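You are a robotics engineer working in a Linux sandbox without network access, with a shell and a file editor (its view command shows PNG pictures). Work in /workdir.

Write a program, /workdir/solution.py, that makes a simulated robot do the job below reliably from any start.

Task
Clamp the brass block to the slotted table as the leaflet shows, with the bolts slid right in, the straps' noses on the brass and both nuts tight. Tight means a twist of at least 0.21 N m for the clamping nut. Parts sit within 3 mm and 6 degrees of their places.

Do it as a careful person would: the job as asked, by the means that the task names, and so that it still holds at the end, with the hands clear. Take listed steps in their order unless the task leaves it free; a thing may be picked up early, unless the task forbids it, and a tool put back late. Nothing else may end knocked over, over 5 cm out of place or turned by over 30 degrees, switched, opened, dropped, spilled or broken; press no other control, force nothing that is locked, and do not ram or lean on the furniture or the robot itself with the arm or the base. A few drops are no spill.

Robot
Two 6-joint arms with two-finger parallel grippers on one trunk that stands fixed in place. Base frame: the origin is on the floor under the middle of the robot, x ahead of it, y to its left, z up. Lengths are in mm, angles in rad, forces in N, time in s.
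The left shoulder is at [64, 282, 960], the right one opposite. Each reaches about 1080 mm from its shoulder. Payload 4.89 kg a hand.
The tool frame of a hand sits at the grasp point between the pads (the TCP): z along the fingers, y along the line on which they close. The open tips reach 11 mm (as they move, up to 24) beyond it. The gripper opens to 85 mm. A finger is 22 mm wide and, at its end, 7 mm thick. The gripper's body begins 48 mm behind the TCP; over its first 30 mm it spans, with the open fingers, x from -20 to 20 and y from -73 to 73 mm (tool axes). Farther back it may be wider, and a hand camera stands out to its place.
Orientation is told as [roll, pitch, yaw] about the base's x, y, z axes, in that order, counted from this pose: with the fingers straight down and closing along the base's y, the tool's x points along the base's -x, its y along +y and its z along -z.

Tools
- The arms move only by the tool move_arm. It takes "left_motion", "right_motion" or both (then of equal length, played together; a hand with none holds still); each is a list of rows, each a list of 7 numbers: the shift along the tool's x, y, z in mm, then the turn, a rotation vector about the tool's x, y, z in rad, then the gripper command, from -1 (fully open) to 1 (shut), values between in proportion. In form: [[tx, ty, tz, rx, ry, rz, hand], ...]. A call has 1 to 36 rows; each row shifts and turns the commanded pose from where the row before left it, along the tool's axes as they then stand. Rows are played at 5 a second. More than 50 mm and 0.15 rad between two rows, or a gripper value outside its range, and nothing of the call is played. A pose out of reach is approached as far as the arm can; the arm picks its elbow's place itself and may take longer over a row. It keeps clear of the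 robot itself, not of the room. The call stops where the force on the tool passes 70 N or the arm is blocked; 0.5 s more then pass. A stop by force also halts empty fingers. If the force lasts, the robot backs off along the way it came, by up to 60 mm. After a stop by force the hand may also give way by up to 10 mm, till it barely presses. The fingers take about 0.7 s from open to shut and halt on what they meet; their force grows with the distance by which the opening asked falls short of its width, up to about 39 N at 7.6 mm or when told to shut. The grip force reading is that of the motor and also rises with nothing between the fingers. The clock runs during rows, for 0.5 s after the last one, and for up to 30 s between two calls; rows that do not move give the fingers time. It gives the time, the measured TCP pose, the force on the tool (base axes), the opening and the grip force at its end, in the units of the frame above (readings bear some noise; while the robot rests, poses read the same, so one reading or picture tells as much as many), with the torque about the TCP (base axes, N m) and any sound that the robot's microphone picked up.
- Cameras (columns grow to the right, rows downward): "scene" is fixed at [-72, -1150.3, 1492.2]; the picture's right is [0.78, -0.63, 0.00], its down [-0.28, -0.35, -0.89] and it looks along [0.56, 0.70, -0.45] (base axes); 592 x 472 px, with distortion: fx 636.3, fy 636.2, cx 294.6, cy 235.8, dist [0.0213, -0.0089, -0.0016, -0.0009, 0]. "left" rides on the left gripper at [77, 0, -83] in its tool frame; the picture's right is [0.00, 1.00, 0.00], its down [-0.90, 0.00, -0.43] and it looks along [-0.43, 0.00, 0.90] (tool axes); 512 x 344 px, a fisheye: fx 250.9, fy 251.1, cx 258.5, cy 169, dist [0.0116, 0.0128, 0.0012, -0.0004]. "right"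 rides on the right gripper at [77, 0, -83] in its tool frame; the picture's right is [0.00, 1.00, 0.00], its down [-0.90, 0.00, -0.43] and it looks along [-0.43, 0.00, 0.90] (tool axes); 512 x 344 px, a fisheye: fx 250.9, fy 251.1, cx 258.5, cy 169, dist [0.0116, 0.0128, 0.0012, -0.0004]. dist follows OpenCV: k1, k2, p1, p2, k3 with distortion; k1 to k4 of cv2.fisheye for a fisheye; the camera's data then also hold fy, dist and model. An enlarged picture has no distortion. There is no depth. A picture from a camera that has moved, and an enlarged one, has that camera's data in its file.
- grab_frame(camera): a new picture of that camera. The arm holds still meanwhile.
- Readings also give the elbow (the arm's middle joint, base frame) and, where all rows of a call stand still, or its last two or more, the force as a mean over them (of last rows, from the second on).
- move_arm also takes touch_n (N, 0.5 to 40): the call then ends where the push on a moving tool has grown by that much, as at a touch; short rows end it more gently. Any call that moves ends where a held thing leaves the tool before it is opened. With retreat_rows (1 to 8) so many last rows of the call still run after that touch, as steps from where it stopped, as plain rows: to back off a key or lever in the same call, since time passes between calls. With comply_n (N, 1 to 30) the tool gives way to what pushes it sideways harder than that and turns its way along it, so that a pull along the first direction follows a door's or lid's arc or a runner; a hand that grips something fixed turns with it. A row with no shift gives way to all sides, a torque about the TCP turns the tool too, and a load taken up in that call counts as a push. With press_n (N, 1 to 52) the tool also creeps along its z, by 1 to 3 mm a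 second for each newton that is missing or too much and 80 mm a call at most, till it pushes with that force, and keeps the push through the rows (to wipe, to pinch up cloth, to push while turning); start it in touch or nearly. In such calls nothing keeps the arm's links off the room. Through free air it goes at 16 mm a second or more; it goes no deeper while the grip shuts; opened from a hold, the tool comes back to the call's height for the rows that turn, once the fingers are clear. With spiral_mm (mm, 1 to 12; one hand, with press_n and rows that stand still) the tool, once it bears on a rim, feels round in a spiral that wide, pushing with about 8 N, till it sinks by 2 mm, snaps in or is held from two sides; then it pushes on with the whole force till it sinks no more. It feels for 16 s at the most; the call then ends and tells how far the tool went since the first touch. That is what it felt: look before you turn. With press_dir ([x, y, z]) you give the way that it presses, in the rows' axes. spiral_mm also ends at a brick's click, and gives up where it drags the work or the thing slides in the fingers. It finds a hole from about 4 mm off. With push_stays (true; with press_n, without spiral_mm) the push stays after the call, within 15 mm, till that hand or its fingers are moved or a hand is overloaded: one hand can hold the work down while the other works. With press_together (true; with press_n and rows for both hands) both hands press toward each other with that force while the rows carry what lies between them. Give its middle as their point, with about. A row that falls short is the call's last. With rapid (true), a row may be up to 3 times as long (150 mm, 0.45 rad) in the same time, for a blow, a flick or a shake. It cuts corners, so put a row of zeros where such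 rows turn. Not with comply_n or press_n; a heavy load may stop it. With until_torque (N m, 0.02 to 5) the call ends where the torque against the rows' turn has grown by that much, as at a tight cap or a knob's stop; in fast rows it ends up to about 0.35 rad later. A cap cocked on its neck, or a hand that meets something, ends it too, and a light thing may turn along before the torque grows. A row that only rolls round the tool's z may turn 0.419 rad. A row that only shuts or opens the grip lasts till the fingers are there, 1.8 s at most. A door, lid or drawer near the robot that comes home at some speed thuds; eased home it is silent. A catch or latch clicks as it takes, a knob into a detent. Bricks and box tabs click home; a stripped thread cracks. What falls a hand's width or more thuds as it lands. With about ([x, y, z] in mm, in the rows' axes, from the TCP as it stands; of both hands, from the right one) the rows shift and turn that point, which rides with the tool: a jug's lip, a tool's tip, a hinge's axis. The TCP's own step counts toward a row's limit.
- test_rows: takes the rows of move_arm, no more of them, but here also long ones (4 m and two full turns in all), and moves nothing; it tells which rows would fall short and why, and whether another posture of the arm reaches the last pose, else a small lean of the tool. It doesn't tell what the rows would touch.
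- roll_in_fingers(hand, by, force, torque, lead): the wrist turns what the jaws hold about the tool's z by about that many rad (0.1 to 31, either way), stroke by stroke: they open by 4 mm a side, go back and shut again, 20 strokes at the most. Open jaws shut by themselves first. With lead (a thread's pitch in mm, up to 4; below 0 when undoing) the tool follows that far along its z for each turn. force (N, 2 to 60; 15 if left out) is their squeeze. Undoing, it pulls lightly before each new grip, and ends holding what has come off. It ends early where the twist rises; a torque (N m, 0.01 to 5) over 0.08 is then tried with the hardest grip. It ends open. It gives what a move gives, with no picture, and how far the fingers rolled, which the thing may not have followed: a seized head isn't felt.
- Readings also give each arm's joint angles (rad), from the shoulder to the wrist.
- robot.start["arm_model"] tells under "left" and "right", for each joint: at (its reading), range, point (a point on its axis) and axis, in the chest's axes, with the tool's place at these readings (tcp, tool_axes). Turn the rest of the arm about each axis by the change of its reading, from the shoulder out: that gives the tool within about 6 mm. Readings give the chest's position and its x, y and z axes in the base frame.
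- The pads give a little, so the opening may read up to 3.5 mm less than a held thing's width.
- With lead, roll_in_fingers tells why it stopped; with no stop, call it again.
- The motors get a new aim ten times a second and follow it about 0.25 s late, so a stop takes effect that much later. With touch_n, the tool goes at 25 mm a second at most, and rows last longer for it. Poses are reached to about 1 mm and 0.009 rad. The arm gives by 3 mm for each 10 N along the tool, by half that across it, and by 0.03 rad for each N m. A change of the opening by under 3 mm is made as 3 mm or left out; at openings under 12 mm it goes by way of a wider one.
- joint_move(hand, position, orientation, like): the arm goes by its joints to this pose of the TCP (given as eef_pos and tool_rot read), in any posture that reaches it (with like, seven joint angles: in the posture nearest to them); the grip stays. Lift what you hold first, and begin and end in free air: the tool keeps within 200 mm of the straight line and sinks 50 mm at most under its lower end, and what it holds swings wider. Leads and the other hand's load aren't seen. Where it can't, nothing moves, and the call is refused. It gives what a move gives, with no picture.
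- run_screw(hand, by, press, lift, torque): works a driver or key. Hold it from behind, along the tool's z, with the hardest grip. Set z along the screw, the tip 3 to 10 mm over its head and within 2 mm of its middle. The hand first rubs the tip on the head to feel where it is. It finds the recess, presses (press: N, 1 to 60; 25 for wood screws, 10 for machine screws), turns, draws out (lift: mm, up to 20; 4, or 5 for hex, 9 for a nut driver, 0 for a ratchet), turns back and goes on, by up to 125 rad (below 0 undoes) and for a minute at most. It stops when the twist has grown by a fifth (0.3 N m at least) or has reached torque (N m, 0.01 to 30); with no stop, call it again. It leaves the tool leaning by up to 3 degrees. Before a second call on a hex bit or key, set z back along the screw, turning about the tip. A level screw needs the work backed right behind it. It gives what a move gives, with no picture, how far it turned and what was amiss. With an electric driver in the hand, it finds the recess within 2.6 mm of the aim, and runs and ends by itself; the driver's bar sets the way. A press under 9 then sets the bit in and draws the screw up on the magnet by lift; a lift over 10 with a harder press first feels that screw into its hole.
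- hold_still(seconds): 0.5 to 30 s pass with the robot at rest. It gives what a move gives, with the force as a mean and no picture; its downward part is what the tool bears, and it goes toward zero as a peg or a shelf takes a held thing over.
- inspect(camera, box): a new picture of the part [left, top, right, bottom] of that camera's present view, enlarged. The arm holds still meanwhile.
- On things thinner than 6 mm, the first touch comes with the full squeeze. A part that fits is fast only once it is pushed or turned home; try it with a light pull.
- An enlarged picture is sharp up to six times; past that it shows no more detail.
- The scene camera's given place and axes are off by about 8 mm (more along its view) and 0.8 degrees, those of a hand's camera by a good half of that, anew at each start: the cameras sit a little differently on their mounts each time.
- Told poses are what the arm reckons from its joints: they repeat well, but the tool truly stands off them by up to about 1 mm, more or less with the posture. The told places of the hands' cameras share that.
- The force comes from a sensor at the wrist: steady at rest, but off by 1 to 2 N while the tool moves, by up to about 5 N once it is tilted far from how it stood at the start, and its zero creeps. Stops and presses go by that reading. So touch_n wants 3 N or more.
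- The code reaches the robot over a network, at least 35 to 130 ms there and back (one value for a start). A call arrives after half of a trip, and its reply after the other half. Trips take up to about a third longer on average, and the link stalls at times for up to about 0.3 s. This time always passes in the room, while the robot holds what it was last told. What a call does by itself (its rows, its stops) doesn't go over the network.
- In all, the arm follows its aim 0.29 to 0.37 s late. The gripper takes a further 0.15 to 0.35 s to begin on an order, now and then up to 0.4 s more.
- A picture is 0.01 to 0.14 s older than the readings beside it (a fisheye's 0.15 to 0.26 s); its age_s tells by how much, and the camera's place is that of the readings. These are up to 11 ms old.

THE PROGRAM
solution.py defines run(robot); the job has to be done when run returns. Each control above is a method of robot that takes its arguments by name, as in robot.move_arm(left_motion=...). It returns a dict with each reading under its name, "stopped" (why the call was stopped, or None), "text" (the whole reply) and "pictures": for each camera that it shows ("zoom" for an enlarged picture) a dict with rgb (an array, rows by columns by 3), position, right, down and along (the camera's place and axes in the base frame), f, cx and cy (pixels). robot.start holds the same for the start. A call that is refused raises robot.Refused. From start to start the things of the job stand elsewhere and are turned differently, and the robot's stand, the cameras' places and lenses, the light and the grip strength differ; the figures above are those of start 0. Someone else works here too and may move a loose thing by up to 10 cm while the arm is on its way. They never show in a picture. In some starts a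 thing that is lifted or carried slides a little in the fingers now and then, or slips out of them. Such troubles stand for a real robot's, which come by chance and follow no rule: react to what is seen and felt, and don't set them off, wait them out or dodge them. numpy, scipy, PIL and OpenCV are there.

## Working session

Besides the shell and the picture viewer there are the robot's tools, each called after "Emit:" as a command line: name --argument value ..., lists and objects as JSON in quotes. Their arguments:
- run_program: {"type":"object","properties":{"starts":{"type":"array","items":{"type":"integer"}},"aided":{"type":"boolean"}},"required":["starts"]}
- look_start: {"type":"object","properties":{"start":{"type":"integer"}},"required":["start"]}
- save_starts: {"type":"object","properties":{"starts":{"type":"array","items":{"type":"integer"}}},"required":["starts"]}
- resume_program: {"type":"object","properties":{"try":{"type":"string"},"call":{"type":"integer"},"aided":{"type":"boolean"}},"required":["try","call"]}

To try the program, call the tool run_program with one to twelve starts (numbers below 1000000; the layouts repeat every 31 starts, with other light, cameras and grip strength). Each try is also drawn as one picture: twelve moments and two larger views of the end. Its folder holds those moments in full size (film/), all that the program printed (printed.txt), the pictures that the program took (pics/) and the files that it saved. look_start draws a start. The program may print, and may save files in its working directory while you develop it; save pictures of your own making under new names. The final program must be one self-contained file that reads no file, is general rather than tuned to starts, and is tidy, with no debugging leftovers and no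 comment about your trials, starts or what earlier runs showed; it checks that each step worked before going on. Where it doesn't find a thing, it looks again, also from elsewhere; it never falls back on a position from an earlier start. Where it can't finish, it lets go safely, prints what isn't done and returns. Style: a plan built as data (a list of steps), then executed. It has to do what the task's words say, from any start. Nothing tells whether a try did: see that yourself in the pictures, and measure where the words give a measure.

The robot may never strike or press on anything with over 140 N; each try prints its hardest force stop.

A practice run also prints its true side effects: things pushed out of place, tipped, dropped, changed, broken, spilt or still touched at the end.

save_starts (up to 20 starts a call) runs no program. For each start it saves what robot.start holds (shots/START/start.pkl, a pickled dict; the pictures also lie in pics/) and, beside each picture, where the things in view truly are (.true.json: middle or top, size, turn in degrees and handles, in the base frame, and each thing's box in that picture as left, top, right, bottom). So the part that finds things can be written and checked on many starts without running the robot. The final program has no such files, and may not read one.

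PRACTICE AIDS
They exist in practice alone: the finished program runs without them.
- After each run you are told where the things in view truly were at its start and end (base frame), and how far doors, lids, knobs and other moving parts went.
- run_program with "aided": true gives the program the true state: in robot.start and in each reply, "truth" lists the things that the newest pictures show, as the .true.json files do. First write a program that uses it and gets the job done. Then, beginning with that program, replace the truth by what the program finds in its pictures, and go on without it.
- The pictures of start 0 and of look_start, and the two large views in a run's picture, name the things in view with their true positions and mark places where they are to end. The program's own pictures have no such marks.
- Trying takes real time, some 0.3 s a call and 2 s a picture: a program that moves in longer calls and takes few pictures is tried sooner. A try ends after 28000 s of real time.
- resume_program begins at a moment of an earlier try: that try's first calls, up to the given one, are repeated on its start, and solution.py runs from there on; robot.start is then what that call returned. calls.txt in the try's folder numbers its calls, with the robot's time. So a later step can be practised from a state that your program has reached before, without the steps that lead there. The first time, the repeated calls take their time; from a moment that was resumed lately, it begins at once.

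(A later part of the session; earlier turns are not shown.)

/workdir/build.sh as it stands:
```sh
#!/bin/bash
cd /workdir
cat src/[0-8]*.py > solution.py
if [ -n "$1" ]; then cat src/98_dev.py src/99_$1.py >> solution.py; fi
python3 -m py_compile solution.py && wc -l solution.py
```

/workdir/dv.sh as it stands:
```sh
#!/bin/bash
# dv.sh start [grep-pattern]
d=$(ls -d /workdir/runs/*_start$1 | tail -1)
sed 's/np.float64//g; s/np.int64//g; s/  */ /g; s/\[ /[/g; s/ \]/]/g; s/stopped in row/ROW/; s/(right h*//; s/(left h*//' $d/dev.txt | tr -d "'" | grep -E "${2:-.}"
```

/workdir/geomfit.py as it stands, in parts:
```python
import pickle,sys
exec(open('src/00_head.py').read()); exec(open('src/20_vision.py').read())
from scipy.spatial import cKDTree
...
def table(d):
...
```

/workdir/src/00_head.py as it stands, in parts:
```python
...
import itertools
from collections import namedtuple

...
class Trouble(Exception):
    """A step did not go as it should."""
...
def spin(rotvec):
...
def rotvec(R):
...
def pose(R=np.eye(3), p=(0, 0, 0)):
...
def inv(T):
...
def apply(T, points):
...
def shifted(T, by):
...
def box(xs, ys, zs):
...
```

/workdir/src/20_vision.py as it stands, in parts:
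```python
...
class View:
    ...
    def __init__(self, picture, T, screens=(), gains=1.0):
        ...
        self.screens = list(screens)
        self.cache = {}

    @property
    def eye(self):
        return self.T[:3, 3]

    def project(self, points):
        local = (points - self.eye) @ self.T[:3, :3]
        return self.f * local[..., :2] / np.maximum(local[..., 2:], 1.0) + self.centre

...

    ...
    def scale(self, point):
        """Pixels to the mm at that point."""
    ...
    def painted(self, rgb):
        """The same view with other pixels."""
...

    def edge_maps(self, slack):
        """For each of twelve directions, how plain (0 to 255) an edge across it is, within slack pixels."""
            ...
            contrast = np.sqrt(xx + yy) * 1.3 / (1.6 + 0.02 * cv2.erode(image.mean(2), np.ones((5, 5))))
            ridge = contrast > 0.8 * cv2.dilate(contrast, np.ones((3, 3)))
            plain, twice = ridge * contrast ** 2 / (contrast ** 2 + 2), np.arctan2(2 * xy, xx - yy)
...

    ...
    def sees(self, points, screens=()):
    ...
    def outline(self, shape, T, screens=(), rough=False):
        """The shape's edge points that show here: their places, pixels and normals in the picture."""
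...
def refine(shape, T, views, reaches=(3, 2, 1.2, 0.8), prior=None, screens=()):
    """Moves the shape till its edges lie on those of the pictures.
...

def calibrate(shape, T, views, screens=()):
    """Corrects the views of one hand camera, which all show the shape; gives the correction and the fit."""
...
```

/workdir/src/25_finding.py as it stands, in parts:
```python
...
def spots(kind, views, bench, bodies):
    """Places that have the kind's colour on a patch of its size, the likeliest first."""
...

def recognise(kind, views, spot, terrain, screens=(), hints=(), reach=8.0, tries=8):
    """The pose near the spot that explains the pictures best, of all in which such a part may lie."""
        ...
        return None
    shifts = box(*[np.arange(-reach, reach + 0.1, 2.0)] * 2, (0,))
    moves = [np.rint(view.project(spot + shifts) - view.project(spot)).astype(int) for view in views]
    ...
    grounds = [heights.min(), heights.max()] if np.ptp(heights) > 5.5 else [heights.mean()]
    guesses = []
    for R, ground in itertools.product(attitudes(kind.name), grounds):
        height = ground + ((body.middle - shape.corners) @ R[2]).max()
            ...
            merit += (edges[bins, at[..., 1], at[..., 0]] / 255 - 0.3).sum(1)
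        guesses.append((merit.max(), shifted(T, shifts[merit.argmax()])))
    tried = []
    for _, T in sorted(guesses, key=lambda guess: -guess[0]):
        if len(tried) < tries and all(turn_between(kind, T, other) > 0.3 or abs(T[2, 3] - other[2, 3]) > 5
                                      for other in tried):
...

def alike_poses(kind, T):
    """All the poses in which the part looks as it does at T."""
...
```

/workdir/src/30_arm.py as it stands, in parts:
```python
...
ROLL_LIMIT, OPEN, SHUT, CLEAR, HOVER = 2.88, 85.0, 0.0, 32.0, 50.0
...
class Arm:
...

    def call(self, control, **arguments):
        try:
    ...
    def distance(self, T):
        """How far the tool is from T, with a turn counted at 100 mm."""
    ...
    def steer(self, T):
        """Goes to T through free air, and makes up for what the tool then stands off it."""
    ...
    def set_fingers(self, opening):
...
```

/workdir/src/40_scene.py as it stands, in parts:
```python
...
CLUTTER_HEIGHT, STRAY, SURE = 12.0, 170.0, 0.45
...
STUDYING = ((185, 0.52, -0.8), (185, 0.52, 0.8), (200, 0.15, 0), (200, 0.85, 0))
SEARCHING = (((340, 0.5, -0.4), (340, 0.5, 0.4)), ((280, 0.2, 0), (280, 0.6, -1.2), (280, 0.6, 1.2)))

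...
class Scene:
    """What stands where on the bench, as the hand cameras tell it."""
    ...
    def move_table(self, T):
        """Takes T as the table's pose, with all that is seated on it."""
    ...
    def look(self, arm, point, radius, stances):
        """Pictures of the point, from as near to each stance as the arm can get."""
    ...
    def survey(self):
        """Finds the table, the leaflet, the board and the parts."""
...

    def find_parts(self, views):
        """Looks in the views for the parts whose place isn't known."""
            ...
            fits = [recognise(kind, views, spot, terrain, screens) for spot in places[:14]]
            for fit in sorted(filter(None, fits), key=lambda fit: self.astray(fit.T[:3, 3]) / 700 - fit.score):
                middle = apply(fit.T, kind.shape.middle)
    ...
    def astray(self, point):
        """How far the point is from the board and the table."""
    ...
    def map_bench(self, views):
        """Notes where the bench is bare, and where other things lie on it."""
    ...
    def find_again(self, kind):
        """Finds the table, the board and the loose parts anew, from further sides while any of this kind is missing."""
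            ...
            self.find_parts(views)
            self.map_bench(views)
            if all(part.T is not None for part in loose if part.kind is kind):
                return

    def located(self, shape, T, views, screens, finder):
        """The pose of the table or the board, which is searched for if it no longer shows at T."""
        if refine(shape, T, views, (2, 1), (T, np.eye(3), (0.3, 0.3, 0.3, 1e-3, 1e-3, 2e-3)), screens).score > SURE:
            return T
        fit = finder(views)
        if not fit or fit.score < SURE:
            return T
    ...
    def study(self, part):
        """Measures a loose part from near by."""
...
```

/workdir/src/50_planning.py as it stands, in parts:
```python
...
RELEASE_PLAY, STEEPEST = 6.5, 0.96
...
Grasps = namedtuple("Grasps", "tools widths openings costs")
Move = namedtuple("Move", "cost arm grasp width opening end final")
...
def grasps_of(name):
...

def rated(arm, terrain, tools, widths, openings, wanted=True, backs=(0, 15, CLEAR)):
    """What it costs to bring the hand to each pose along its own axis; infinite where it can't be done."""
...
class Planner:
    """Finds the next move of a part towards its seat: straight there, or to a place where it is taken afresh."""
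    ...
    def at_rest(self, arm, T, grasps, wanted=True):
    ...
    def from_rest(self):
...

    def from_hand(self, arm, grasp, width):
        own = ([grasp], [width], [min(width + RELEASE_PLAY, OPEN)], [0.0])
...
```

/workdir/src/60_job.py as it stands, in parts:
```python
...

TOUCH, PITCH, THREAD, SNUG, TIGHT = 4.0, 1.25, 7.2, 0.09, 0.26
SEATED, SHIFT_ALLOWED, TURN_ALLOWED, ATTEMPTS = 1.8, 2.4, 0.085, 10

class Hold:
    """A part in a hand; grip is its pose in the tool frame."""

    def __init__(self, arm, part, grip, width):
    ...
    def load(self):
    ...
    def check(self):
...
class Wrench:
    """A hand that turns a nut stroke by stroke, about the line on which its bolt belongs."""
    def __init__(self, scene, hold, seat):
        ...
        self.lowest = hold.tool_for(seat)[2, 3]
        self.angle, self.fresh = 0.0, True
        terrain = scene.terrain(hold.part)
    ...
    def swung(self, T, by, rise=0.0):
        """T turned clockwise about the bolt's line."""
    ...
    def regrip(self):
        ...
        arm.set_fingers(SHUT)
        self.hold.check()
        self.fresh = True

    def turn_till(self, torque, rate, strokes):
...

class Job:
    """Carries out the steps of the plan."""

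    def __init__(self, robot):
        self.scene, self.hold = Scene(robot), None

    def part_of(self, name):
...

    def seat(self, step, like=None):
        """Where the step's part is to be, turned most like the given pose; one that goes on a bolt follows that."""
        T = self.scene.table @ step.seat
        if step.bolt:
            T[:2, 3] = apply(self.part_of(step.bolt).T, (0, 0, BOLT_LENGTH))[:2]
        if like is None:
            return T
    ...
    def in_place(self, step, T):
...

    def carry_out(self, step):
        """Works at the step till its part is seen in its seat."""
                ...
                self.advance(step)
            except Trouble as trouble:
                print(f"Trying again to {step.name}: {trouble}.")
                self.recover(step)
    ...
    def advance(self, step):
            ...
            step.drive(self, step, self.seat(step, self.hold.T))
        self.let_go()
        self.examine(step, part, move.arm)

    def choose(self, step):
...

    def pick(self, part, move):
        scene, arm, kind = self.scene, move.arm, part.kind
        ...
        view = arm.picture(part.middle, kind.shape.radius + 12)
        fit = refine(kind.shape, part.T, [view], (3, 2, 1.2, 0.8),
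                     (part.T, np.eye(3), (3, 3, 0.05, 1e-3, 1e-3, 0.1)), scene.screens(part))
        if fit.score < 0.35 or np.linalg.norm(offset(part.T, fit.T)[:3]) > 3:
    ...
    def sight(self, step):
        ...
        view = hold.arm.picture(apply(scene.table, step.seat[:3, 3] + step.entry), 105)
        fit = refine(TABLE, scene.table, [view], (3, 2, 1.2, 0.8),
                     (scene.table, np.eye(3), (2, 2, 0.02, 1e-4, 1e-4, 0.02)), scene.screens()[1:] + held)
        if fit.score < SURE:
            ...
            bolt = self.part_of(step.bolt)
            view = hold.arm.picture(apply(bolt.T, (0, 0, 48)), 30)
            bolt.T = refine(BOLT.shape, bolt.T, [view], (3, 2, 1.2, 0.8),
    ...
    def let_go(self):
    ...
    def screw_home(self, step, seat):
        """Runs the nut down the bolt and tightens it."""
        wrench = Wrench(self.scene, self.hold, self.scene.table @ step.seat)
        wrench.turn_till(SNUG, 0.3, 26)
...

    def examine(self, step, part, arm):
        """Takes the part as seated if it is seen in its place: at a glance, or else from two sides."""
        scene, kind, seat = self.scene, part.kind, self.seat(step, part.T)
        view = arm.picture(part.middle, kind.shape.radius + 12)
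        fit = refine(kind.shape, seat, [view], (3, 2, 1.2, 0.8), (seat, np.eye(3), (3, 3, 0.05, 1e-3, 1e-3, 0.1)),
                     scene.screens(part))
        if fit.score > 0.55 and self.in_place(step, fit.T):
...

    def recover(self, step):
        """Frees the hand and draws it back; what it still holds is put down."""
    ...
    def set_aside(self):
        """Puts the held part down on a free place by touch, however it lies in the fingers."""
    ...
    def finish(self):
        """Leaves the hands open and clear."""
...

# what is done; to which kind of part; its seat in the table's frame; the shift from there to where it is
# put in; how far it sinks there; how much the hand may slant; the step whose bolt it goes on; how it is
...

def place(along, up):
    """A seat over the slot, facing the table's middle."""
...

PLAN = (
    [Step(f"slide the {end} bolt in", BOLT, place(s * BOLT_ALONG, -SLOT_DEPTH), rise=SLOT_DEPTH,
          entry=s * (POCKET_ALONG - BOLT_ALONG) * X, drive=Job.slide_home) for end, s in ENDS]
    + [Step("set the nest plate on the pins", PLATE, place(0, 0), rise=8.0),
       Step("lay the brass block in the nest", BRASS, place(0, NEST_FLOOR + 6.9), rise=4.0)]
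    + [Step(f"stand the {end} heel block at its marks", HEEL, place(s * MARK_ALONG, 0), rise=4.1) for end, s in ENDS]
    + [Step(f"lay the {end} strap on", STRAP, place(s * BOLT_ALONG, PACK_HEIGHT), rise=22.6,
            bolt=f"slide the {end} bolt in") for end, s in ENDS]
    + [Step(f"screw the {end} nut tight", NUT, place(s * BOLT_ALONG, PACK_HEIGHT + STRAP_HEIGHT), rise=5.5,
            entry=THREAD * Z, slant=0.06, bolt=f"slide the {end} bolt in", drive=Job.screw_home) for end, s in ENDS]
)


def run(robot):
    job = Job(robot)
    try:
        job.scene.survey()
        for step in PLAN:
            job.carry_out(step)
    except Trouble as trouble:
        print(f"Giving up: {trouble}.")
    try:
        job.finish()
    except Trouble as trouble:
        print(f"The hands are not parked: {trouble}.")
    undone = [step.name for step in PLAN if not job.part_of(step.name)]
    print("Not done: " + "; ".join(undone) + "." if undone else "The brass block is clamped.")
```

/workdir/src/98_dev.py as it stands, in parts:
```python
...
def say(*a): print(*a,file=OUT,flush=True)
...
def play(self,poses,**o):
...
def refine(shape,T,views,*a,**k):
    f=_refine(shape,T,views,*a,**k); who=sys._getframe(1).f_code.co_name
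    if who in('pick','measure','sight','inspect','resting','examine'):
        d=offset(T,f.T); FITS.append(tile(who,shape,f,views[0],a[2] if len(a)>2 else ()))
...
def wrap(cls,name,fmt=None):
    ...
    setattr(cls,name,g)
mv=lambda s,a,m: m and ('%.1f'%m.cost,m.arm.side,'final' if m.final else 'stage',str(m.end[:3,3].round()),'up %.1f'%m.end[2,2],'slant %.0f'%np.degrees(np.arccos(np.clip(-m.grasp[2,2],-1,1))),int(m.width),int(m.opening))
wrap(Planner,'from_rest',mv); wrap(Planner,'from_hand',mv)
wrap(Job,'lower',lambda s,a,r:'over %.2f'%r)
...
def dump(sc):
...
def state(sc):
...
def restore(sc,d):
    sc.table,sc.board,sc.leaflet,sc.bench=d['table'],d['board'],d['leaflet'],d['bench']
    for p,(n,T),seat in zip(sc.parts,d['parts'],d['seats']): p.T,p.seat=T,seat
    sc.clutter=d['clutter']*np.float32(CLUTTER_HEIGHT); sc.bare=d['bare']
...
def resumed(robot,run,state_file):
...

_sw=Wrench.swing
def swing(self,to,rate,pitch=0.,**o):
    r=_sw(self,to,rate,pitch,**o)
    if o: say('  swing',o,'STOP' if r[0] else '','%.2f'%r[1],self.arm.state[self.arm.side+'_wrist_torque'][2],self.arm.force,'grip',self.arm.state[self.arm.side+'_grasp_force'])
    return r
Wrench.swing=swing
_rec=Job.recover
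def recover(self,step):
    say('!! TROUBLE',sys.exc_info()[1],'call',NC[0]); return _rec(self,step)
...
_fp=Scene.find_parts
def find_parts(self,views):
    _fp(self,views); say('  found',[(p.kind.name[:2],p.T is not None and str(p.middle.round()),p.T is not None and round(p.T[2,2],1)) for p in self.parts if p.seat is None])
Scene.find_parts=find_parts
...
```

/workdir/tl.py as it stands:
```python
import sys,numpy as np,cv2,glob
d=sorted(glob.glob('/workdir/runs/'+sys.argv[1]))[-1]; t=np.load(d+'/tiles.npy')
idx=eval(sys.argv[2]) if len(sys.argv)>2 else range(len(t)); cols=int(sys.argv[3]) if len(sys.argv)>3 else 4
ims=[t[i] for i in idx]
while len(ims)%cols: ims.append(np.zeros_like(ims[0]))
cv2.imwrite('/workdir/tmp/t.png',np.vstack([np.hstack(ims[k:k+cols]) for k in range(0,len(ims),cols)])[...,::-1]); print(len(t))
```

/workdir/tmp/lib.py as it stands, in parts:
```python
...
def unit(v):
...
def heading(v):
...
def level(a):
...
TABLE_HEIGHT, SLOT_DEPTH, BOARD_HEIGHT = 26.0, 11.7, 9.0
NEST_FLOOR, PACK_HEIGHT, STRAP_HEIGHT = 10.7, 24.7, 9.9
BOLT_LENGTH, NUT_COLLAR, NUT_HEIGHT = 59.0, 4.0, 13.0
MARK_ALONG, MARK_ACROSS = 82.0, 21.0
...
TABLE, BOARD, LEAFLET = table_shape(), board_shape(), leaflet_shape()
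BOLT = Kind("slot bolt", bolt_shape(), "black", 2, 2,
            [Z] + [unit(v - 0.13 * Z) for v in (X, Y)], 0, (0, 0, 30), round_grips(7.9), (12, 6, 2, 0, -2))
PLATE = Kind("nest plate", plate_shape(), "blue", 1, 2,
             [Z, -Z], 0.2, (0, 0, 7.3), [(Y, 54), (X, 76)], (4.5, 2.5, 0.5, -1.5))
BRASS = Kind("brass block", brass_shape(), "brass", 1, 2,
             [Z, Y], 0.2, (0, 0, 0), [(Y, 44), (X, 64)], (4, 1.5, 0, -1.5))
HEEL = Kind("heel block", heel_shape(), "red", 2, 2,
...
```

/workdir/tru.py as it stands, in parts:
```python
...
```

View /workdir/tmp/t.png

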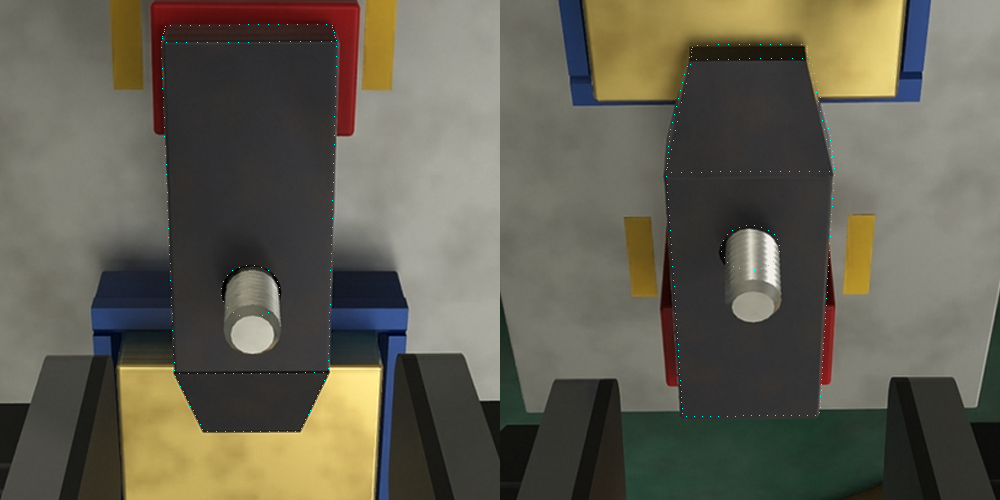

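```bash
cd /workdir; python3 - <<'EOF'
def edit(p,*pairs):
    s=open(p).read()
    for a,b in pairs:
        if isinstance(a,tuple):
            i=s.index(a[0]); j=s.index(a[1],i) if a[1] else len(s); s=s[:i]+b+s[j:]
        else:
            assert s.count(a)==1,(p,a,s.count(a)); s=s.replace(a,b)
    open(p,'w').write(s)
import inspect
open('ed.py','w').write('''def edit(p,*pairs):
    p='/workdir/src/'+p; s=open(p).read()
    for a,b in pairs:
        if isinstance(a,tuple):
            i=s.index(a[0]); j=s.index(a[1],i) if a[1] else len(s); s=s[:i]+b+s[j:]
        else:
            assert s.count(a)==1,(p,a,s.count(a)); s=s.replace(a,b)
    open(p,'w').write(s)
''')
edit('src/20_vision.py',
('        self.cache = {}\n','        self.cache, self.novel = {}, 1\n'),
('    def edge_maps(self, slack):','''    def apart_from(self, bodies):
        """The same view, whose edge maps leave out the edges of these bodies."""
        view = self.painted(self.rgb)
        view.novel = np.ones(self.rgb.shape[:2], np.uint8)
        for shape, T in bodies:
            _, pixels, normals = self.outline(shape, T, [body for body in bodies if body[1] is not T])
            for middle, half in zip(pixels, self.scale(T[:3, 3]) * normals[:, ::-1] * (1, -1)):
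                cv2.line(view.novel, np.rint(middle - half).astype(int), np.rint(middle + half).astype(int), 0, 6)
        return view

    def edge_maps(self, slack):'''),
('ridge = contrast > 0.8 * cv2.dilate(contrast, np.ones((3, 3)))','ridge = self.novel * contrast > 0.8 * cv2.dilate(contrast, np.ones((3, 3)))'))
edit('src/25_finding.py',
(('def recognise(','    shifts = box('),'''def facing(views, spot, screens):
    """The three nearest of the views that show the spot."""
    views = [view for view in views if view.sees(spot + box((-10, 10), (-10, 10), (0,)), screens).sum() > 1]
    return sorted(views, key=lambda view: np.linalg.norm(view.eye - spot))[:3]


def guesses(kind, views, spot, terrain, reach):
    """(merit, pose) for each way in which the part may lie near the spot, the best first."""
    shape, body = kind.shape, kind.shape.solids[0]
    probes = spot + box((-10, 10), (-10, 10), (0,))
'''),
('    guesses = []\n','    found = []\n'),
(('        guesses.append(','        if len(tried) <'),'''        found.append((merit.max(), shifted(T, shifts[merit.argmax()])))
    return sorted(found, key=lambda guess: -guess[0])


def recognise(kind, views, spot, terrain, screens=(), hints=(), tries=8):
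    """The pose near the spot that explains the pictures best, of all in which such a part may lie."""
    shape, views, tried = kind.shape, facing(views, spot, screens), []
    if not views:
        return None
    for _, T in guesses(kind, views, spot, terrain, 8.0):
'''),
('def alike_poses(','''def comb(kind, views, places, terrain, bodies):
    """Of the spots near these places, those with edges most like the part's that the bodies do not explain."""
    novel, found = [view.apart_from(bodies) for view in views], []
    for place in places:
        showing = facing(novel, place, bodies)
        if showing:
            merit, T = guesses(kind, showing, place, terrain, 10.0)[0]
            found.append((merit / len(showing), apply(T, kind.shape.solids[0].middle)))
    best = []
    for _, spot in sorted(found, key=lambda pair: -pair[0]):
        if all(np.linalg.norm((spot - other)[:2]) > 8 for other in best):
            best.append(spot)
    return best[:10]


def alike_poses('''))
edit('src/40_scene.py',
(('    def find_parts(self, views):','            for fit in sorted(filter'),'''    def find_parts(self, views, by_edges=False):
        """Looks in the views for the parts whose place isn't known: by colour, or by their edges on the table."""
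        terrain = self.terrain(*[part for part in self.parts if part.seat is None], clutter=False)
        for kind in KINDS:
            missing = [part for part in self.parts if part.kind is kind and part.T is None]
            if not missing:
                continue
            screens = self.screens()
            if by_edges:
                places = apply(self.table, box(np.arange(-140, 141, 20), np.arange(-60, 61, 20), (0,)))
                places[:, 2] += 10 - terrain.above(places, terrain.top)
                places = comb(kind, views, places, terrain, screens)
            else:
                places = [spot for spot in spots(kind, views, self.bench, screens[1:]) if self.astray(spot) < STRAY]
                places.sort(key=lambda spot: self.astray(spot) > 70)
            fits = [recognise(kind, views, spot, terrain, screens) for spot in places[:14]]
'''),
('''            self.map_bench(views)
            if all(part.T is not None for part in loose if part.kind is kind):
                return
''','''            self.map_bench(views)
            if any(part.T is None for part in loose):
                self.find_parts(self.look_at_table(), by_edges=True)
            if all(part.T is not None for part in loose if part.kind is kind):
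                return

    def look_at_table(self):
        return [view for x in (-65, 65)
                for view in self.look(self.arms[0], apply(self.table, (x, 0, 15)), 105, OVERSEEING)]
'''),
('SEARCHING = (','OVERSEEING = ((240, 0.4, -1.2), (240, 0.4, 0), (240, 0.4, 1.2))\nSEARCHING = ('))
edit('src/50_planning.py',
('def rated(','''def loose_grasps(kind, T):
    """Grasps that are only roughly square to the part, which settles in the jaws as they shut."""
    square, rows = grasps_of(kind.name), []
    for tool, width, opening, cost in zip(*square):
        if -(T @ tool)[2, 2] < np.cos(STEEPEST + 0.3) or opening - width < 10 or kind.alike > 2 and cost % 0.6 > 0.1:
            continue
        for cant, twist, aside in itertools.product((-0.3, -0.15, 0, 0.15, 0.3), (-0.4, -0.2, 0, 0.2, 0.4), (-7, 0, 7)):
            tip = fingertip(width) * Z
            askew = tool @ pose(spin(X * cant) @ spin(Z * twist), tip + aside * X) @ pose(p=-tip)
            points = apply(inv(askew), kind.shape.points)
            between = points[(np.abs(points[:, 0]) < 11.5) & (points[:, 2] < tip[2]), 1]
            if len(between) > 8 and np.ptp(between) > 0.85 * width:
                wide = 3 * np.ceil((2 * np.abs(between).max() + 4) / 3)
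                rows.append((askew, width, min(wide, OPEN), cost + 8 * abs(cant) + 4 * abs(twist) + 0.2 * abs(aside)))
    return Grasps(*map(np.array, zip(*rows)))


def rated('''),
('    def from_hand(','''    def anyhow(self):
        """A move that only gets the part out of a tight place."""
        grasps = loose_grasps(self.kind, self.part.T)
        costs = np.array([self.at_rest(arm, self.part.T, grasps) for arm in self.scene.arms]) + grasps.costs
        arm, k = np.unravel_index(costs.argmin(), costs.shape)
        if np.isfinite(costs[arm, k]):
            return Move(costs[arm, k], self.scene.arms[arm], grasps.tools[k], grasps.widths[k], grasps.openings[k],
                        None, False)
        return None

    def from_hand('''))
edit('src/60_job.py',
(('TOUCH, PITCH','\n\nclass Hold'),'''TOUCH, PITCH, THREAD, STRAP_LEAD = 4.0, 1.25, 7.2, 0.02
SNUG, TIGHT, WELL_TIGHT, HARDEST = 0.12, 0.225, 0.26, 0.33
SEATED, SHIFT_ALLOWED, TURN_ALLOWED, ATTEMPTS = 1.8, 2.5, 0.09, 14
'''),
('self.angle, self.fresh = 0.0, True','self.angle, self.idle = 0.0, 0.0'),
(('    def swing(self','\n\nclass Job'),'''    def swing(self, to, rate, pitch=0.0, still=0, **options):
        start, by = self.arm.aim, to - self.angle
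        angles = np.linspace(0, by, int(abs(by) / rate) + 2)
        path = [self.swung(start, a, max(-pitch * a / (2 * np.pi), min(self.lowest - start[2, 3], 0))) for a in angles]
        stopped = self.arm.play(path + path[-1:] * still, **options)
        self.angle -= rotvec(self.arm.aim[:3, :3] @ start[:3, :3].T)[2]
        return stopped

    def regrip(self):
        arm = self.arm
        arm.set_fingers(self.hold.width + 8)
        self.swing(self.first, 0.4)
        arm.steer(self.swung(self.upright, self.first, arm.aim[2, 3] - self.upright[2, 3]))
        self.idle = arm.twist
        arm.set_fingers(SHUT)
        self.hold.check()

    def turn(self, by, torque):
        """Turns briskly by that much in all, or till the twist is that high; says whether it was."""
        while by > 0.3:
            if self.angle > self.first + 0.1:
                self.regrip()
            by -= self.last - self.angle
            if self.swing(self.last, 0.3, PITCH, until_torque=torque):
                return True
        return False

    def borne(self):
        """The highest twist that the nut bears at rest, as the jaws go over one flat of its rim."""
        self.regrip()
        twists = [0.0]
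        while len(twists) < 15 and max(twists) < WELL_TIGHT and self.angle < self.last:
            self.swing(self.angle + 0.045, 0.1, still=2)
            twists.append(self.arm.twist - self.idle)
        return max(twists)

    def tighten(self):
        """Brisk strokes keep the time short in which the nut can drag its strap round."""
        for needed in (WELL_TIGHT, WELL_TIGHT - 0.015, TIGHT, TIGHT):
            if not self.turn(60.0, SNUG):
                break
            self.turn(2.5, HARDEST)
            if self.borne() >= needed:
                return
        raise Trouble("the clamping nut does not come tight")
'''),
(('        wrench = Wrench(self.scene','\n    def examine'),'''        Wrench(self.scene, self.hold, self.scene.table @ step.seat).tighten()
'''),
('''            T[:2, 3] = apply(self.part_of(step.bolt).T, (0, 0, BOLT_LENGTH))[:2]
''','''            T = T @ pose(spin(Z * STRAP_LEAD))
            T[:2, 3] = apply(self.part_of(step.bolt).T, (0, 0, BOLT_LENGTH))[:2]
'''),
(('    def carry_out(self','    def pick(self'),'''    def carry_out(self, plan):
        """Works at the first step that isn't done, till all are seen to be done."""
        attempts = Counter()
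        while True:
            step = next((step for step in plan if not self.part_of(step.name)), None)
            if step is None:
                self.review(plan)
                if all(self.part_of(step.name) for step in plan):
                    return
                continue
            attempts[step.name] += 1
            if attempts[step.name] > ATTEMPTS:
                raise Trouble(f"no attempt to {step.name} has worked")
            try:
                self.advance(step)
            except Trouble as trouble:
                print(f"Trying again to {step.name}: {trouble}.")
                had_part = self.hold is not None
                self.recover(step)
                if had_part:
                    self.review(plan)

    def advance(self, step):
        """Moves a part of the step's kind once: into its seat, or to where it can be taken better."""
        for part in self.candidates(step):
            self.scene.study(part)
            if step.kind is not NUT and self.in_place(step, part.T):
                part.seat = step.name
                return
            move = self.choose(step, part)
            if move:
                break
        else:
            raise Trouble(f"no {step.kind.name} can be gripped where it lies")
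        caught = self.caught(step, part.T)
        self.pick(part, move)
        if not caught and move.end is None:
            self.set_aside()
        elif caught or self.deliver(step, move):
            if step.drive:
                step.drive(self, step, self.seat(step, self.hold.T))
            self.let_go()
            self.examine(step, part, move.arm)

    def candidates(self, step):
        """The loose parts of the step's kind, the nearest to the seat first."""
        scene = self.scene
        if any(part.T is None for part in scene.parts if part.kind is step.kind):
            scene.find_again(step.kind)
        loose = [part for part in scene.parts if part.kind is step.kind and part.seat is None and part.T is not None]
        if not loose:
            raise Trouble(f"no {step.kind.name} is to be seen")
        return sorted(loose, key=lambda part: np.linalg.norm(part.middle - self.seat(step)[:3, 3]))

    def choose(self, step, part):
        """The part's next move; low clutter is left to the touch of the fingers if need be."""
        planners = [Planner(self.scene, part, step, self.seat(step), clutter) for clutter in (True, False)]
        moves = (way(planner) for way in (Planner.from_rest, Planner.anyhow) for planner in planners)
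        return next(filter(None, moves), None)

'''),
('''        self.hold.check()

    def deliver''','''        if move.end is not None or arm.gap < 2.5:
            self.hold.check()

    def deliver'''),
('''        self.let_go()
        hold.part.T = None
''','''        self.let_go()
'''),
('    def recover(self, step):','''    def review(self, plan):
        """Looks over the seated parts; one that has left its seat counts as loose, unless another lies on it."""
        scene, seated = self.scene, [step for step in plan if self.part_of(step.name)]
        if not seated:
            return
        views = scene.look_at_table()
        fit = refine(TABLE, scene.table, views, (3, 2, 1.2, 0.8), standing(scene.table), scene.screens()[1:])
        if fit.score > SURE:
            scene.move_table(fit.T)
        self.amiss = []
        for step in seated:
            part = self.part_of(step.name)
            above = [other for other in seated if step.name in other.on]
            if step.kind is BOLT and above:
                continue
            fit = refine(step.kind.shape, part.T, views, (3, 2, 1.2, 0.8), standing(part.T), scene.screens(part))
            if fit.score > 0.4 and self.in_place(step, fit.T):
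                part.T = fit.T
            elif above:
                self.amiss.append(step.name)
            else:
                part.seat = None

    def recover(self, step):'''),
('self.scene, self.hold = Scene(robot), None','self.scene, self.hold, self.amiss = Scene(robot), None, []'),
('''        fit = refine(kind.shape, part.T, [view], (3, 2, 1.2, 0.8),
                     (part.T, np.eye(3), (3, 3, 0.05, 1e-3, 1e-3, 0.1)), scene.screens(part))''','''        fit = refine(kind.shape, part.T, [view], (3, 2, 1.2, 0.8), standing(part.T), scene.screens(part))'''),
('''        fit = refine(kind.shape, seat, [view], (3, 2, 1.2, 0.8), (seat, np.eye(3), (3, 3, 0.05, 1e-3, 1e-3, 0.1)),
                     scene.screens(part))''','''        fit = refine(kind.shape, seat, [view], (3, 2, 1.2, 0.8), standing(seat), scene.screens(part))'''),
('''        fit = refine(TABLE, scene.table, [view], (3, 2, 1.2, 0.8),
                     (scene.table, np.eye(3), (2, 2, 0.02, 1e-4, 1e-4, 0.02)), scene.screens()[1:] + held)''','''        fit = refine(TABLE, scene.table, [view], (3, 2, 1.2, 0.8), standing(scene.table), scene.screens()[1:] + held)'''),
(('# what is done; to which','def place('),'''# what is done; to which kind of part; its seat in the table's frame; how far it sinks where it is put in;
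# the shift from the seat to there; how it is driven along that; how much the hand may slant; and the steps
# whose parts it lies on
Step = namedtuple("Step", "name kind seat rise entry drive slant on", defaults=(0 * X, None, 0.41, ()))
BOLT_ALONG, POCKET_ALONG = 50.1, 110.5
ENDS = (("first", 1), ("second", -1))
BOLT_IN, PLATE_ON, BRASS_IN = "slide the {} bolt in", "set the nest plate on the pins", "lay the brass in the nest"
HEEL_IN, STRAP_ON, NUT_ON = "stand the {} heel block at its marks", "lay the {} strap on", "screw the {} nut tight"


'''),
(('PLAN = (','    except Trouble as trouble:\n        print(f"Giving'),'''PLAN = (
    [Step(BOLT_IN.format(end), BOLT, place(s * BOLT_ALONG, -SLOT_DEPTH), SLOT_DEPTH,
          entry=s * (POCKET_ALONG - BOLT_ALONG) * X, drive=Job.slide_home) for end, s in ENDS]
    + [Step(PLATE_ON, PLATE, place(0, 0), 8.0),
       Step(BRASS_IN, BRASS, place(0, NEST_FLOOR + 6.9), 4.0, on=(PLATE_ON,))]
    + [Step(HEEL_IN.format(end), HEEL, place(s * MARK_ALONG, 0), 4.1) for end, s in ENDS]
    + [Step(STRAP_ON.format(end), STRAP, place(s * BOLT_ALONG, PACK_HEIGHT), 22.6,
            on=(BOLT_IN.format(end), HEEL_IN.format(end), BRASS_IN)) for end, s in ENDS]
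    + [Step(NUT_ON.format(end), NUT, place(s * BOLT_ALONG, PACK_HEIGHT + STRAP_HEIGHT), 5.5, entry=THREAD * Z,
            drive=Job.screw_home, slant=0.06, on=(BOLT_IN.format(end), STRAP_ON.format(end))) for end, s in ENDS]
)


def run(robot):
    job = Job(robot)
    try:
        job.scene.survey()
        job.carry_out(PLAN)
'''),
('if not job.part_of(step.name)]','if not job.part_of(step.name) or step.name in job.amiss]'),
('''    def seat(self, step, like=None):''','''    def bolt_under(self, step):
        return next((part for part in self.scene.parts if part.kind is BOLT and part.seat in step.on), None)

    def seat(self, step, like=None):'''),
('''        T = self.scene.table @ step.seat
        if step.bolt:''','''        T, bolt = self.scene.table @ step.seat, self.bolt_under(step)
        if bolt:'''),
('apply(self.part_of(step.bolt).T,','apply(bolt.T,'),
('''        if step.bolt:
            bolt = self.part_of(step.bolt)
''','''        bolt = self.bolt_under(step)
        if bolt:
'''))
edit('src/00_head.py',('import namedtuple','import Counter, namedtuple'))
edit('src/20_vision.py',('def calibrate(','''def standing(T):
    """The belief that a body can only have slid a little on its ground."""
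    return T, np.eye(3), (3, 3, 0.02, 1e-4, 1e-4, 0.1)


def calibrate('''))
edit('src/30_arm.py',('    def call(self','''    @property
    def twist(self):
        """The torque with which the work resists a clockwise turn, as seen from above."""
        return self.state[self.side + "_wrist_torque"][2]

    def call(self'''))
edit('src/98_dev.py',
(('_sw=Wrench.swing','_rec=Job'),'''_sw=Wrench.swing
def swing(self,to,rate,pitch=0.,**o):
    r=_sw(self,to,rate,pitch,**o)
    if o: say('  swing',o,'STOP' if r else '','%.2f'%(self.angle-self.first),self.arm.twist,self.arm.force,'grip',self.arm.state[self.arm.side+'_grasp_force'],self.arm.gap)
    return r
Wrench.swing=swing
wrap(Wrench,'borne',lambda s,a,r:'%.2f grip %.0f'%(r,s.arm.state[s.arm.side+'_grasp_force']))
'''),
("def find_parts(self,views):\n    _fp(self,views);","def find_parts(self,views,**k):\n    _fp(self,views,**k);"),
("'resting','examine')","'resting','examine','review')"),
("str(m.end[:3,3].round()),'up %.1f'%m.end[2,2],","m.end is not None and str(m.end[:3,3].round())+' up %.1f'%m.end[2,2],"),
("wrap(Planner,'from_hand',mv)","wrap(Planner,'from_hand',mv); wrap(Planner,'anyhow',mv)"))
open('src/99_r.py','w').write('''def run(robot):
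    import json
    run_,state_=json.load(open('/workdir/tmp/resume.json'))[:2]
    job=resumed(robot,run_,state_); sc=job.scene
    for a in sc.arms:
        if a.distance(a.aim)>4: a.aim=a.tool
    try:
        try: job.carry_out(PLAN)
        except Trouble as t: print('GAVE UP',t)
        job.finish(); print([s.name for s in PLAN if not job.part_of(s.name)],job.amiss)
    except Exception: traceback.print_exc(file=OUT); OUT.flush(); print('CRASH')
    finally: dump(sc)
''')
EOF
sed -i 's/^ATTEMPTS_X//' src/60_job.py; echo '["014_start2","state520.pkl"]' > tmp/resume.json; ./build.sh r; cat > t5.py <<'EOF'
from off import *
sc=scene('runs/008_start3')
sc.parts[-2].T=pose(spin(Z*-.17),(878,-26,789.9))
for step in PLAN:
    for p in sc.parts:
        if p.kind is step.kind and p.seat is None:
            t=time.time(); pl=Planner(sc,p,step,sc.table@step.seat); m=pl.from_rest()
            if not m: m=pl.anyhow(); print('  anyhow')
            print(step.name,m and ('%.1f'%m.cost,m.arm.side,m.final,'slant %.0f'%np.degrees(np.arccos(-m.grasp[2,2])),m.width,m.opening,'lean %.0f'%np.degrees(np.arccos(-(p.T@m.grasp)[2,2]))),'%.1fs'%(time.time()-t))
            p.T=sc.table@step.seat; p.seat=step.name; break
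EOF
python3 t5.py | sed 's/np.float64//g; s/np.int64//g'
```

```text
1944 solution.py
slide the first bolt in ('1.2', 'right', True, 'slant 15', (7.9), (21.9), 'lean 15') 1.3s
slide the second bolt in ('5.0', 'right', True, 'slant 23', (7.9), (14.9), 'lean 22') 0.4s
set the nest plate on the pins ('4.4', 'left', False, 'slant 15', (54), (68.0), 'lean 15') 1.6s
lay the brass in the nest ('6.1', 'left', False, 'slant 8', (44), (58), 'lean 4') 1.5s
  anyhow
stand the first heel block at its marks ('8.0', 'right', False, 'slant 76', (30), (45.0), 'lean 23') 0.4s
stand the second heel block at its marks ('7.1', 'right', True, 'slant 23', (30), (44), 'lean 23') 0.1s
lay the first strap on ('5.5', 'left', False, 'slant 8', (24), (38), 'lean 7') 1.3s
lay the second strap on ('4.0', 'left', False, 'slant 8', (24), (38), 'lean 8') 1.2s
  anyhow
screw the first nut tight ('0.0', 'right', False, 'slant 0', (29), (36.0), 'lean 0') 8.9s
screw the second nut tight ('4.0', 'left', False, 'slant 15', (29), (43), 'lean 15') 2.1s
```

Emit:
resume_program --try "014_start2" --call 520

```text
start 2: the program ran to its end; ended at 906 s after 2 calls; force stops 0; side effects: none; picture: runs/017_start2/film.png
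truly, at the start (base frame, mm): slotted table middle [778.0, -314.0, 797.0], turned 93.0 degrees; nest plate middle [808.0, 129.0, 796.0], turned -95.0 degrees; brass block middle [735.0, 193.0, 795.0], turned 15.0 degrees; slot bolt middle [743.0, -45.0, 818.0], turned -95.0 degrees; heel block middle [838.0, 6.0, 803.0], turned -81.0 degrees; strap clamp middle [717.0, 46.0, 794.0], turned 85.0 degrees; slot bolt middle [737.0, -111.0, 818.0], turned -95.0 degrees; heel block middle [842.0, -131.0, 796.0], turned -44.0 degrees; strap clamp middle [785.0, 31.0, 794.0], turned -95.0 degrees; clamping nut middle [685.0, -25.0, 795.0], turned -144.0 degrees; clamping nut middle [674.0, -142.0, 795.0], turned -117.0 degrees; clamp set board middle [749.0, 16.0, 787.0], turned -95.0 degrees; leaflet middle [750.0, -675.0, 913.0], turned -90.0 degrees; digital scale tare button middle [909.0, -380.0, 799.0], slid to -0.0 (shut 0.0, open 2.0)
truly, at the end (base frame, mm): slotted table middle [778.0, -314.0, 797.0], turned 93.0 degrees; nest plate middle [778.0, -314.0, 813.0], turned 93.0 degrees; brass block middle [779.0, -314.0, 824.0], turned -87.0 degrees; slot bolt middle [780.0, -364.0, 824.0], turned 93.0 degrees; heel block middle [781.0, -396.0, 817.0], turned 93.0 degrees; strap clamp middle [781.0, -368.0, 836.0], turned -88.0 degrees; slot bolt middle [776.0, -263.0, 824.0], turned -94.0 degrees; heel block middle [774.0, -233.0, 817.0], turned -87.0 degrees; strap clamp middle [776.0, -259.0, 836.0], turned 93.0 degrees; clamping nut middle [740.0, -253.0, 821.0], turned -77.0 degrees; clamping nut middle [776.0, -263.0, 847.0], turned -164.0 degrees; tailstock handwheel middle [726.0, 612.0, 883.0], turned to -0.0 degrees (shut 0.0, open 360.0); large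 screwdriver middle [744.0, 492.0, 792.0], turned -112.0 degrees; feed handwheel middle [662.0, 629.0, 815.0], turned to 0.0 degrees (shut 0.0, open 360.0); small screwdriver middle [739.0, 556.0, 786.0], turned -128.0 degrees; leaflet middle [750.0, -675.0, 913.0], turned -90.0 degrees
truly, parts that move: digital scale tare button slides from 0 (shut) to 2 (open) mm: -0 at the start, -0 to -0 on the way, -0 at the end; tailstock handwheel turns from 0 (shut) to 360 (open) degrees: -0 at the start, -0 to -0 on the way, -0 at the end; feed handwheel turns from 0 (shut) to 360 (open) degrees: 0 at the start, 0 to 0 on the way, 0 at the end; drill lever turns from 0 (shut) to 72 (open) degrees: -0 at the start, -0 to -0 on the way, -0 at the end; drill switch turns from 0 (shut) to 24 (open) degrees: 0 at the start, 0 to 0 on the way, 0 at the end; drill quill slides from 0 (shut) to 36 (open) mm: -0 at the start, -0 to -0 on the way, -0 at the end; table clamp screw turns from 0 (shut) to 360 (open) degrees: 0 at the start, 0 to 0 on the way, 0 at the end
Trying again to lay the brass in the nest: no brass block is to be seen.
Trying again to lay the brass in the nest: no brass block is to be seen.
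Trying again to lay the brass in the nest: no brass block is to be seen.
Trying again to lay the brass in the nest: no brass block is to be seen.
Trying again to lay the brass in the nest: no brass block is to be seen.
Trying again to lay the brass in the nest: no brass block is to be seen.
Trying again to lay the brass in the nest: no brass block is to be seen.
Trying again to lay the brass in the nest: no brass block is to be seen.
Trying again to lay the brass in the nest: no brass block is to be seen.
Trying again to lay the brass in the nest: no brass block is to be seen.
Trying again to lay the brass in the nest: no brass block is to be seen.
Trying again to lay the brass in the nest: no brass block is to be seen.
Trying again to lay the brass in the nest: no brass block is to be seen.
Trying again to lay the brass in the nest: no brass block is to be seen.
GAVE UP no attempt to lay the brass in the nest has worked
['lay the brass in the nest', 'screw the second nut tight'] []
```

```bash
cd /workdir; ./dv.sh 2 '^(==|!!| found| from_| TEXT| any| borne| review|cpu)|Error' | cut -c1-200
```

```text
== lay the brass in the nest call 0 t 900.3
!! TROUBLE no brass block is to be seen call 0
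== lay the brass in the nest call 0 t 900.3
!! TROUBLE no brass block is to be seen call 0
== lay the brass in the nest call 0 t 900.3
!! TROUBLE no brass block is to be seen call 0
== lay the brass in the nest call 0 t 900.3
!! TROUBLE no brass block is to be seen call 0
== lay the brass in the nest call 0 t 900.3
!! TROUBLE no brass block is to be seen call 0
== lay the brass in the nest call 0 t 900.3
!! TROUBLE no brass block is to be seen call 0
== lay the brass in the nest call 0 t 900.3
!! TROUBLE no brass block is to be seen call 0
== lay the brass in the nest call 0 t 900.3
!! TROUBLE no brass block is to be seen call 0
== lay the brass in the nest call 0 t 900.3
!! TROUBLE no brass block is to be seen call 0
== lay the brass in the nest call 0 t 900.3
!! TROUBLE no brass block is to be seen call 0
== lay the brass in the nest call 0 t 900.3
!! TROUBLE no brass block is to be seen call 0
== lay the brass in the nest call 0 t 900.3
!! TROUBLE no brass block is to be seen call 0
== lay the brass in the nest call 0 t 900.3
!! TROUBLE no brass block is to be seen call 0
== lay the brass in the nest call 0 t 900.3
!! TROUBLE no brass block is to be seen call 0
cpu 0.592823 MB 108
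```

```bash
cd /workdir; python3 - <<'EOF'
from ed import edit
edit('98_dev.py',("p.T,p.seat=T,seat","p.T,p.seat=T,seat and seat.replace('brass block','brass')"))
EOF
./build.sh r; cat > t7.py <<'EOF'
from off import *
sc=scene('runs/008_start3'); arm=sc.arms[0]
print(sc.table[:3,3],np.degrees(heading(sc.table[:3,0])),arm.base)
for step in PLAN[8:]:
    seat=sc.table@step.seat
    for up in (0,7.2,17.7,32):
        T=pose(np.diag([-1.,1,-1]),seat[:3,3]+(8.5+23.7-5.5+up)*Z)
        print(seat[:3,3],up,arm.posture(T[None]).slack,[sc.arms[0].posture((shifted(pose(spin(np.cross(Z,unit((T[:3,3]-arm.base)*(1,1,0)))*-l)@T[:3,:3],T[:3,3]),0*Z))[None]).slack for l in (.03,.06,.12)])
import json
from tru import truth
for s in range(20):
    t=[x for x in truth(s) if x['name']=='slotted table']
    if not t: continue
    t=t[0]; c=np.array(t.get('centre') or t.get('top')); key=[k for k in t if 'turn' in k or 'yaw' in k][0]; a=np.radians(t[key])
    st=pickle.load(open('shots/%d/start.pkl'%s,'rb'))
    class R: start=st
    ar=Arm(R,'right'); out=[]
    for sg in (1,-1):
        p=np.r_[c[:2]+sg*50.1*level(a)[:2],806+34.6+26.7]; out.append(ar.posture(pose(np.diag([-1.,1,-1]),p)[None]).slack[0])
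    print(s,c,round(t[key]),np.round(out),ar.base.round())
EOF
python3 t7.py
```

```text
1944 solution.py
[ 916.6  -194.11  806.9 ] 88.97565164912368 [  60.1 -420.1  960.2]
[ 917.5  -144.02  841.5 ] 0 [12.27] [array([20.01]), array([27.69]), array([42.85])]
[ 917.5  -144.02  841.5 ] 7.2 [10.89] [array([18.65]), array([26.35]), array([41.55])]
[ 917.5  -144.02  841.5 ] 17.7 [8.78] [array([16.55]), array([24.28]), array([39.54])]
[ 917.5  -144.02  841.5 ] 32 [5.69] [array([13.49]), array([21.24]), array([36.58])]
[ 915.71 -244.2   841.5 ] 0 [39.33] [array([47.08]), array([54.79]), array([69.99])]
[ 915.71 -244.2   841.5 ] 7.2 [37.91] [array([45.68]), array([53.4]), array([68.64])]
[ 915.71 -244.2   841.5 ] 17.7 [35.72] [array([43.51]), array([51.25]), array([66.56])]
[ 915.71 -244.2   841.5 ] 32 [32.53] [array([40.34]), array([48.11]), array([63.49])]
0 [ 800. -187.  797.] -87 [147. 123.] [  60. -420.  960.]
1 [ 830. -209.  797.] 60 [ 78. 148.] [  60. -420.  960.]
2 [ 778. -314.  797.] 93 [179. 189.] [  60. -420.  960.]
3 [ 916. -195.  797.] -91 [40. 13.] [  60. -420.  960.]
4 [ 855. -358.  797.] -78 [107. 120.] [  60. -420.  960.]
5 [ 775. -332.  797.] -91 [196. 183.] [  60. -420.  960.]
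6 [ 791. -161.  797.] -130 [179.  94.] [  60. -420.  960.]
7 [ 805. -358.  797.] -86 [163. 162.] [  60. -420.  960.]
8 [ 772. -202.  797.] -99 [188. 144.] [  60. -420.  960.]
9 [ 855. -317.  797.] -84 [110. 108.] [  60. -420.  960.]
10 [ 734. -267.  797.] -91 [230. 207.] [  60. -420.  960.]
11 [ 780. -232.  797.] -86 [175. 157.] [  60. -420.  960.]
12 [ 809. -245.  797.] -84 [147. 135.] [  60. -420.  960.]
13 [ 871. -256.  797.] -106 [107.  61.] [  60. -420.  960.]
14 [ 860. -206.  797.] -103 [107.  60.] [  60. -420.  960.]
15 [ 832. -154.  797.] -108 [125.  65.] [  60. -420.  960.]
16 [ 738. -216.  797.] -87 [213. 190.] [  60. -420.  960.]
17 [ 794. -198.  797.] -92 [160. 128.] [  60. -420.  960.]
18 [ 820. -299.  797.] -80 [140. 142.] [  60. -420.  960.]
19 [ 712. -351.  797.] -79 [249. 257.] [  60. -420.  960.]
```

Emit:
resume_program --try "014_start2" --call 520

```text
start 2: the program ran to its end; ended at 3238 s after 1105 calls; force stops 0; side effects: none; picture: runs/018_start2/film.png
truly, at the start (base frame, mm): slotted table middle [778.0, -314.0, 797.0], turned 93.0 degrees; nest plate middle [808.0, 129.0, 796.0], turned -95.0 degrees; brass block middle [735.0, 193.0, 795.0], turned 15.0 degrees; slot bolt middle [743.0, -45.0, 818.0], turned -95.0 degrees; heel block middle [838.0, 6.0, 803.0], turned -81.0 degrees; strap clamp middle [717.0, 46.0, 794.0], turned 85.0 degrees; slot bolt middle [737.0, -111.0, 818.0], turned -95.0 degrees; heel block middle [842.0, -131.0, 796.0], turned -44.0 degrees; strap clamp middle [785.0, 31.0, 794.0], turned -95.0 degrees; clamping nut middle [685.0, -25.0, 795.0], turned -144.0 degrees; clamping nut middle [674.0, -142.0, 795.0], turned -117.0 degrees; clamp set board middle [749.0, 16.0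, 787.0], turned -95.0 degrees; leaflet middle [750.0, -675.0, 913.0], turned -90.0 degrees; digital scale tare button middle [909.0, -380.0, 799.0], slid to -0.0 (shut 0.0, open 2.0)
truly, at the end (base frame, mm): slotted table middle [778.0, -314.0, 797.0], turned 93.0 degrees; nest plate middle [778.0, -314.0, 813.0], turned 93.0 degrees; brass block middle [779.0, -314.0, 824.0], turned -87.0 degrees; slot bolt middle [780.0, -365.0, 824.0], turned 86.0 degrees; heel block middle [781.0, -396.0, 817.0], turned 92.0 degrees; strap clamp middle [781.0, -369.0, 836.0], turned -89.0 degrees; slot bolt middle [776.0, -263.0, 824.0], turned -94.0 degrees; heel block middle [774.0, -233.0, 817.0], turned -87.0 degrees; strap clamp middle [776.0, -259.0, 836.0], turned 93.0 degrees; clamping nut middle [780.0, -365.0, 847.0], turned 52.0 degrees; clamping nut middle [776.0, -263.0, 847.0], turned -164.0 degrees; tailstock handwheel middle [726.0, 612.0, 883.0], turned to -0.0 degrees (shut 0.0, open 360.0); large screwdriver middle [744.0, 492.0, 792.0], turned -112.0 degrees; feed handwheel middle [662.0, 629.0, 815.0], turned to 0.0 degrees (shut 0.0, open 360.0); small screwdriver middle [739.0, 556.0, 786.0], turned -128.0 degrees; leaflet middle [750.0, -675.0, 913.0], turned -90.0 degrees
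truly, parts that move: digital scale tare button slides from 0 (shut) to 2 (open) mm: -0 at the start, -0 to -0 on the way, -0 at the end; drill switch turns from 0 (shut) to 24 (open) degrees: 0 at the start, 0 to 0 on the way, 0 at the end; tailstock handwheel turns from 0 (shut) to 360 (open) degrees: -0 at the start, -0 to -0 on the way, -0 at the end; feed handwheel turns from 0 (shut) to 360 (open) degrees: 0 at the start, 0 to 0 on the way, 0 at the end
Trying again to screw the second nut tight: the clamping nut is not where it was.
Trying again to screw the second nut tight: the clamping nut is no longer where it was.
Trying again to screw the second nut tight: no clamping nut is to be seen.
Trying again to screw the second nut tight: no clamping nut is to be seen.
Trying again to screw the second nut tight: no clamping nut is to be seen.
Trying again to screw the second nut tight: no clamping nut is to be seen.
Trying again to screw the second nut tight: no clamping nut is to be seen.
Trying again to screw the second nut tight: the clamping nut is not where it was.
Trying again to screw the second nut tight: no clamping nut is to be seen.
Trying again to screw the second nut tight: no clamping nut is to be seen.
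Trying again to screw the second nut tight: no clamping nut is to be seen.
Trying again to screw the second nut tight: the clamping nut is not in the fingers.
[] []
```

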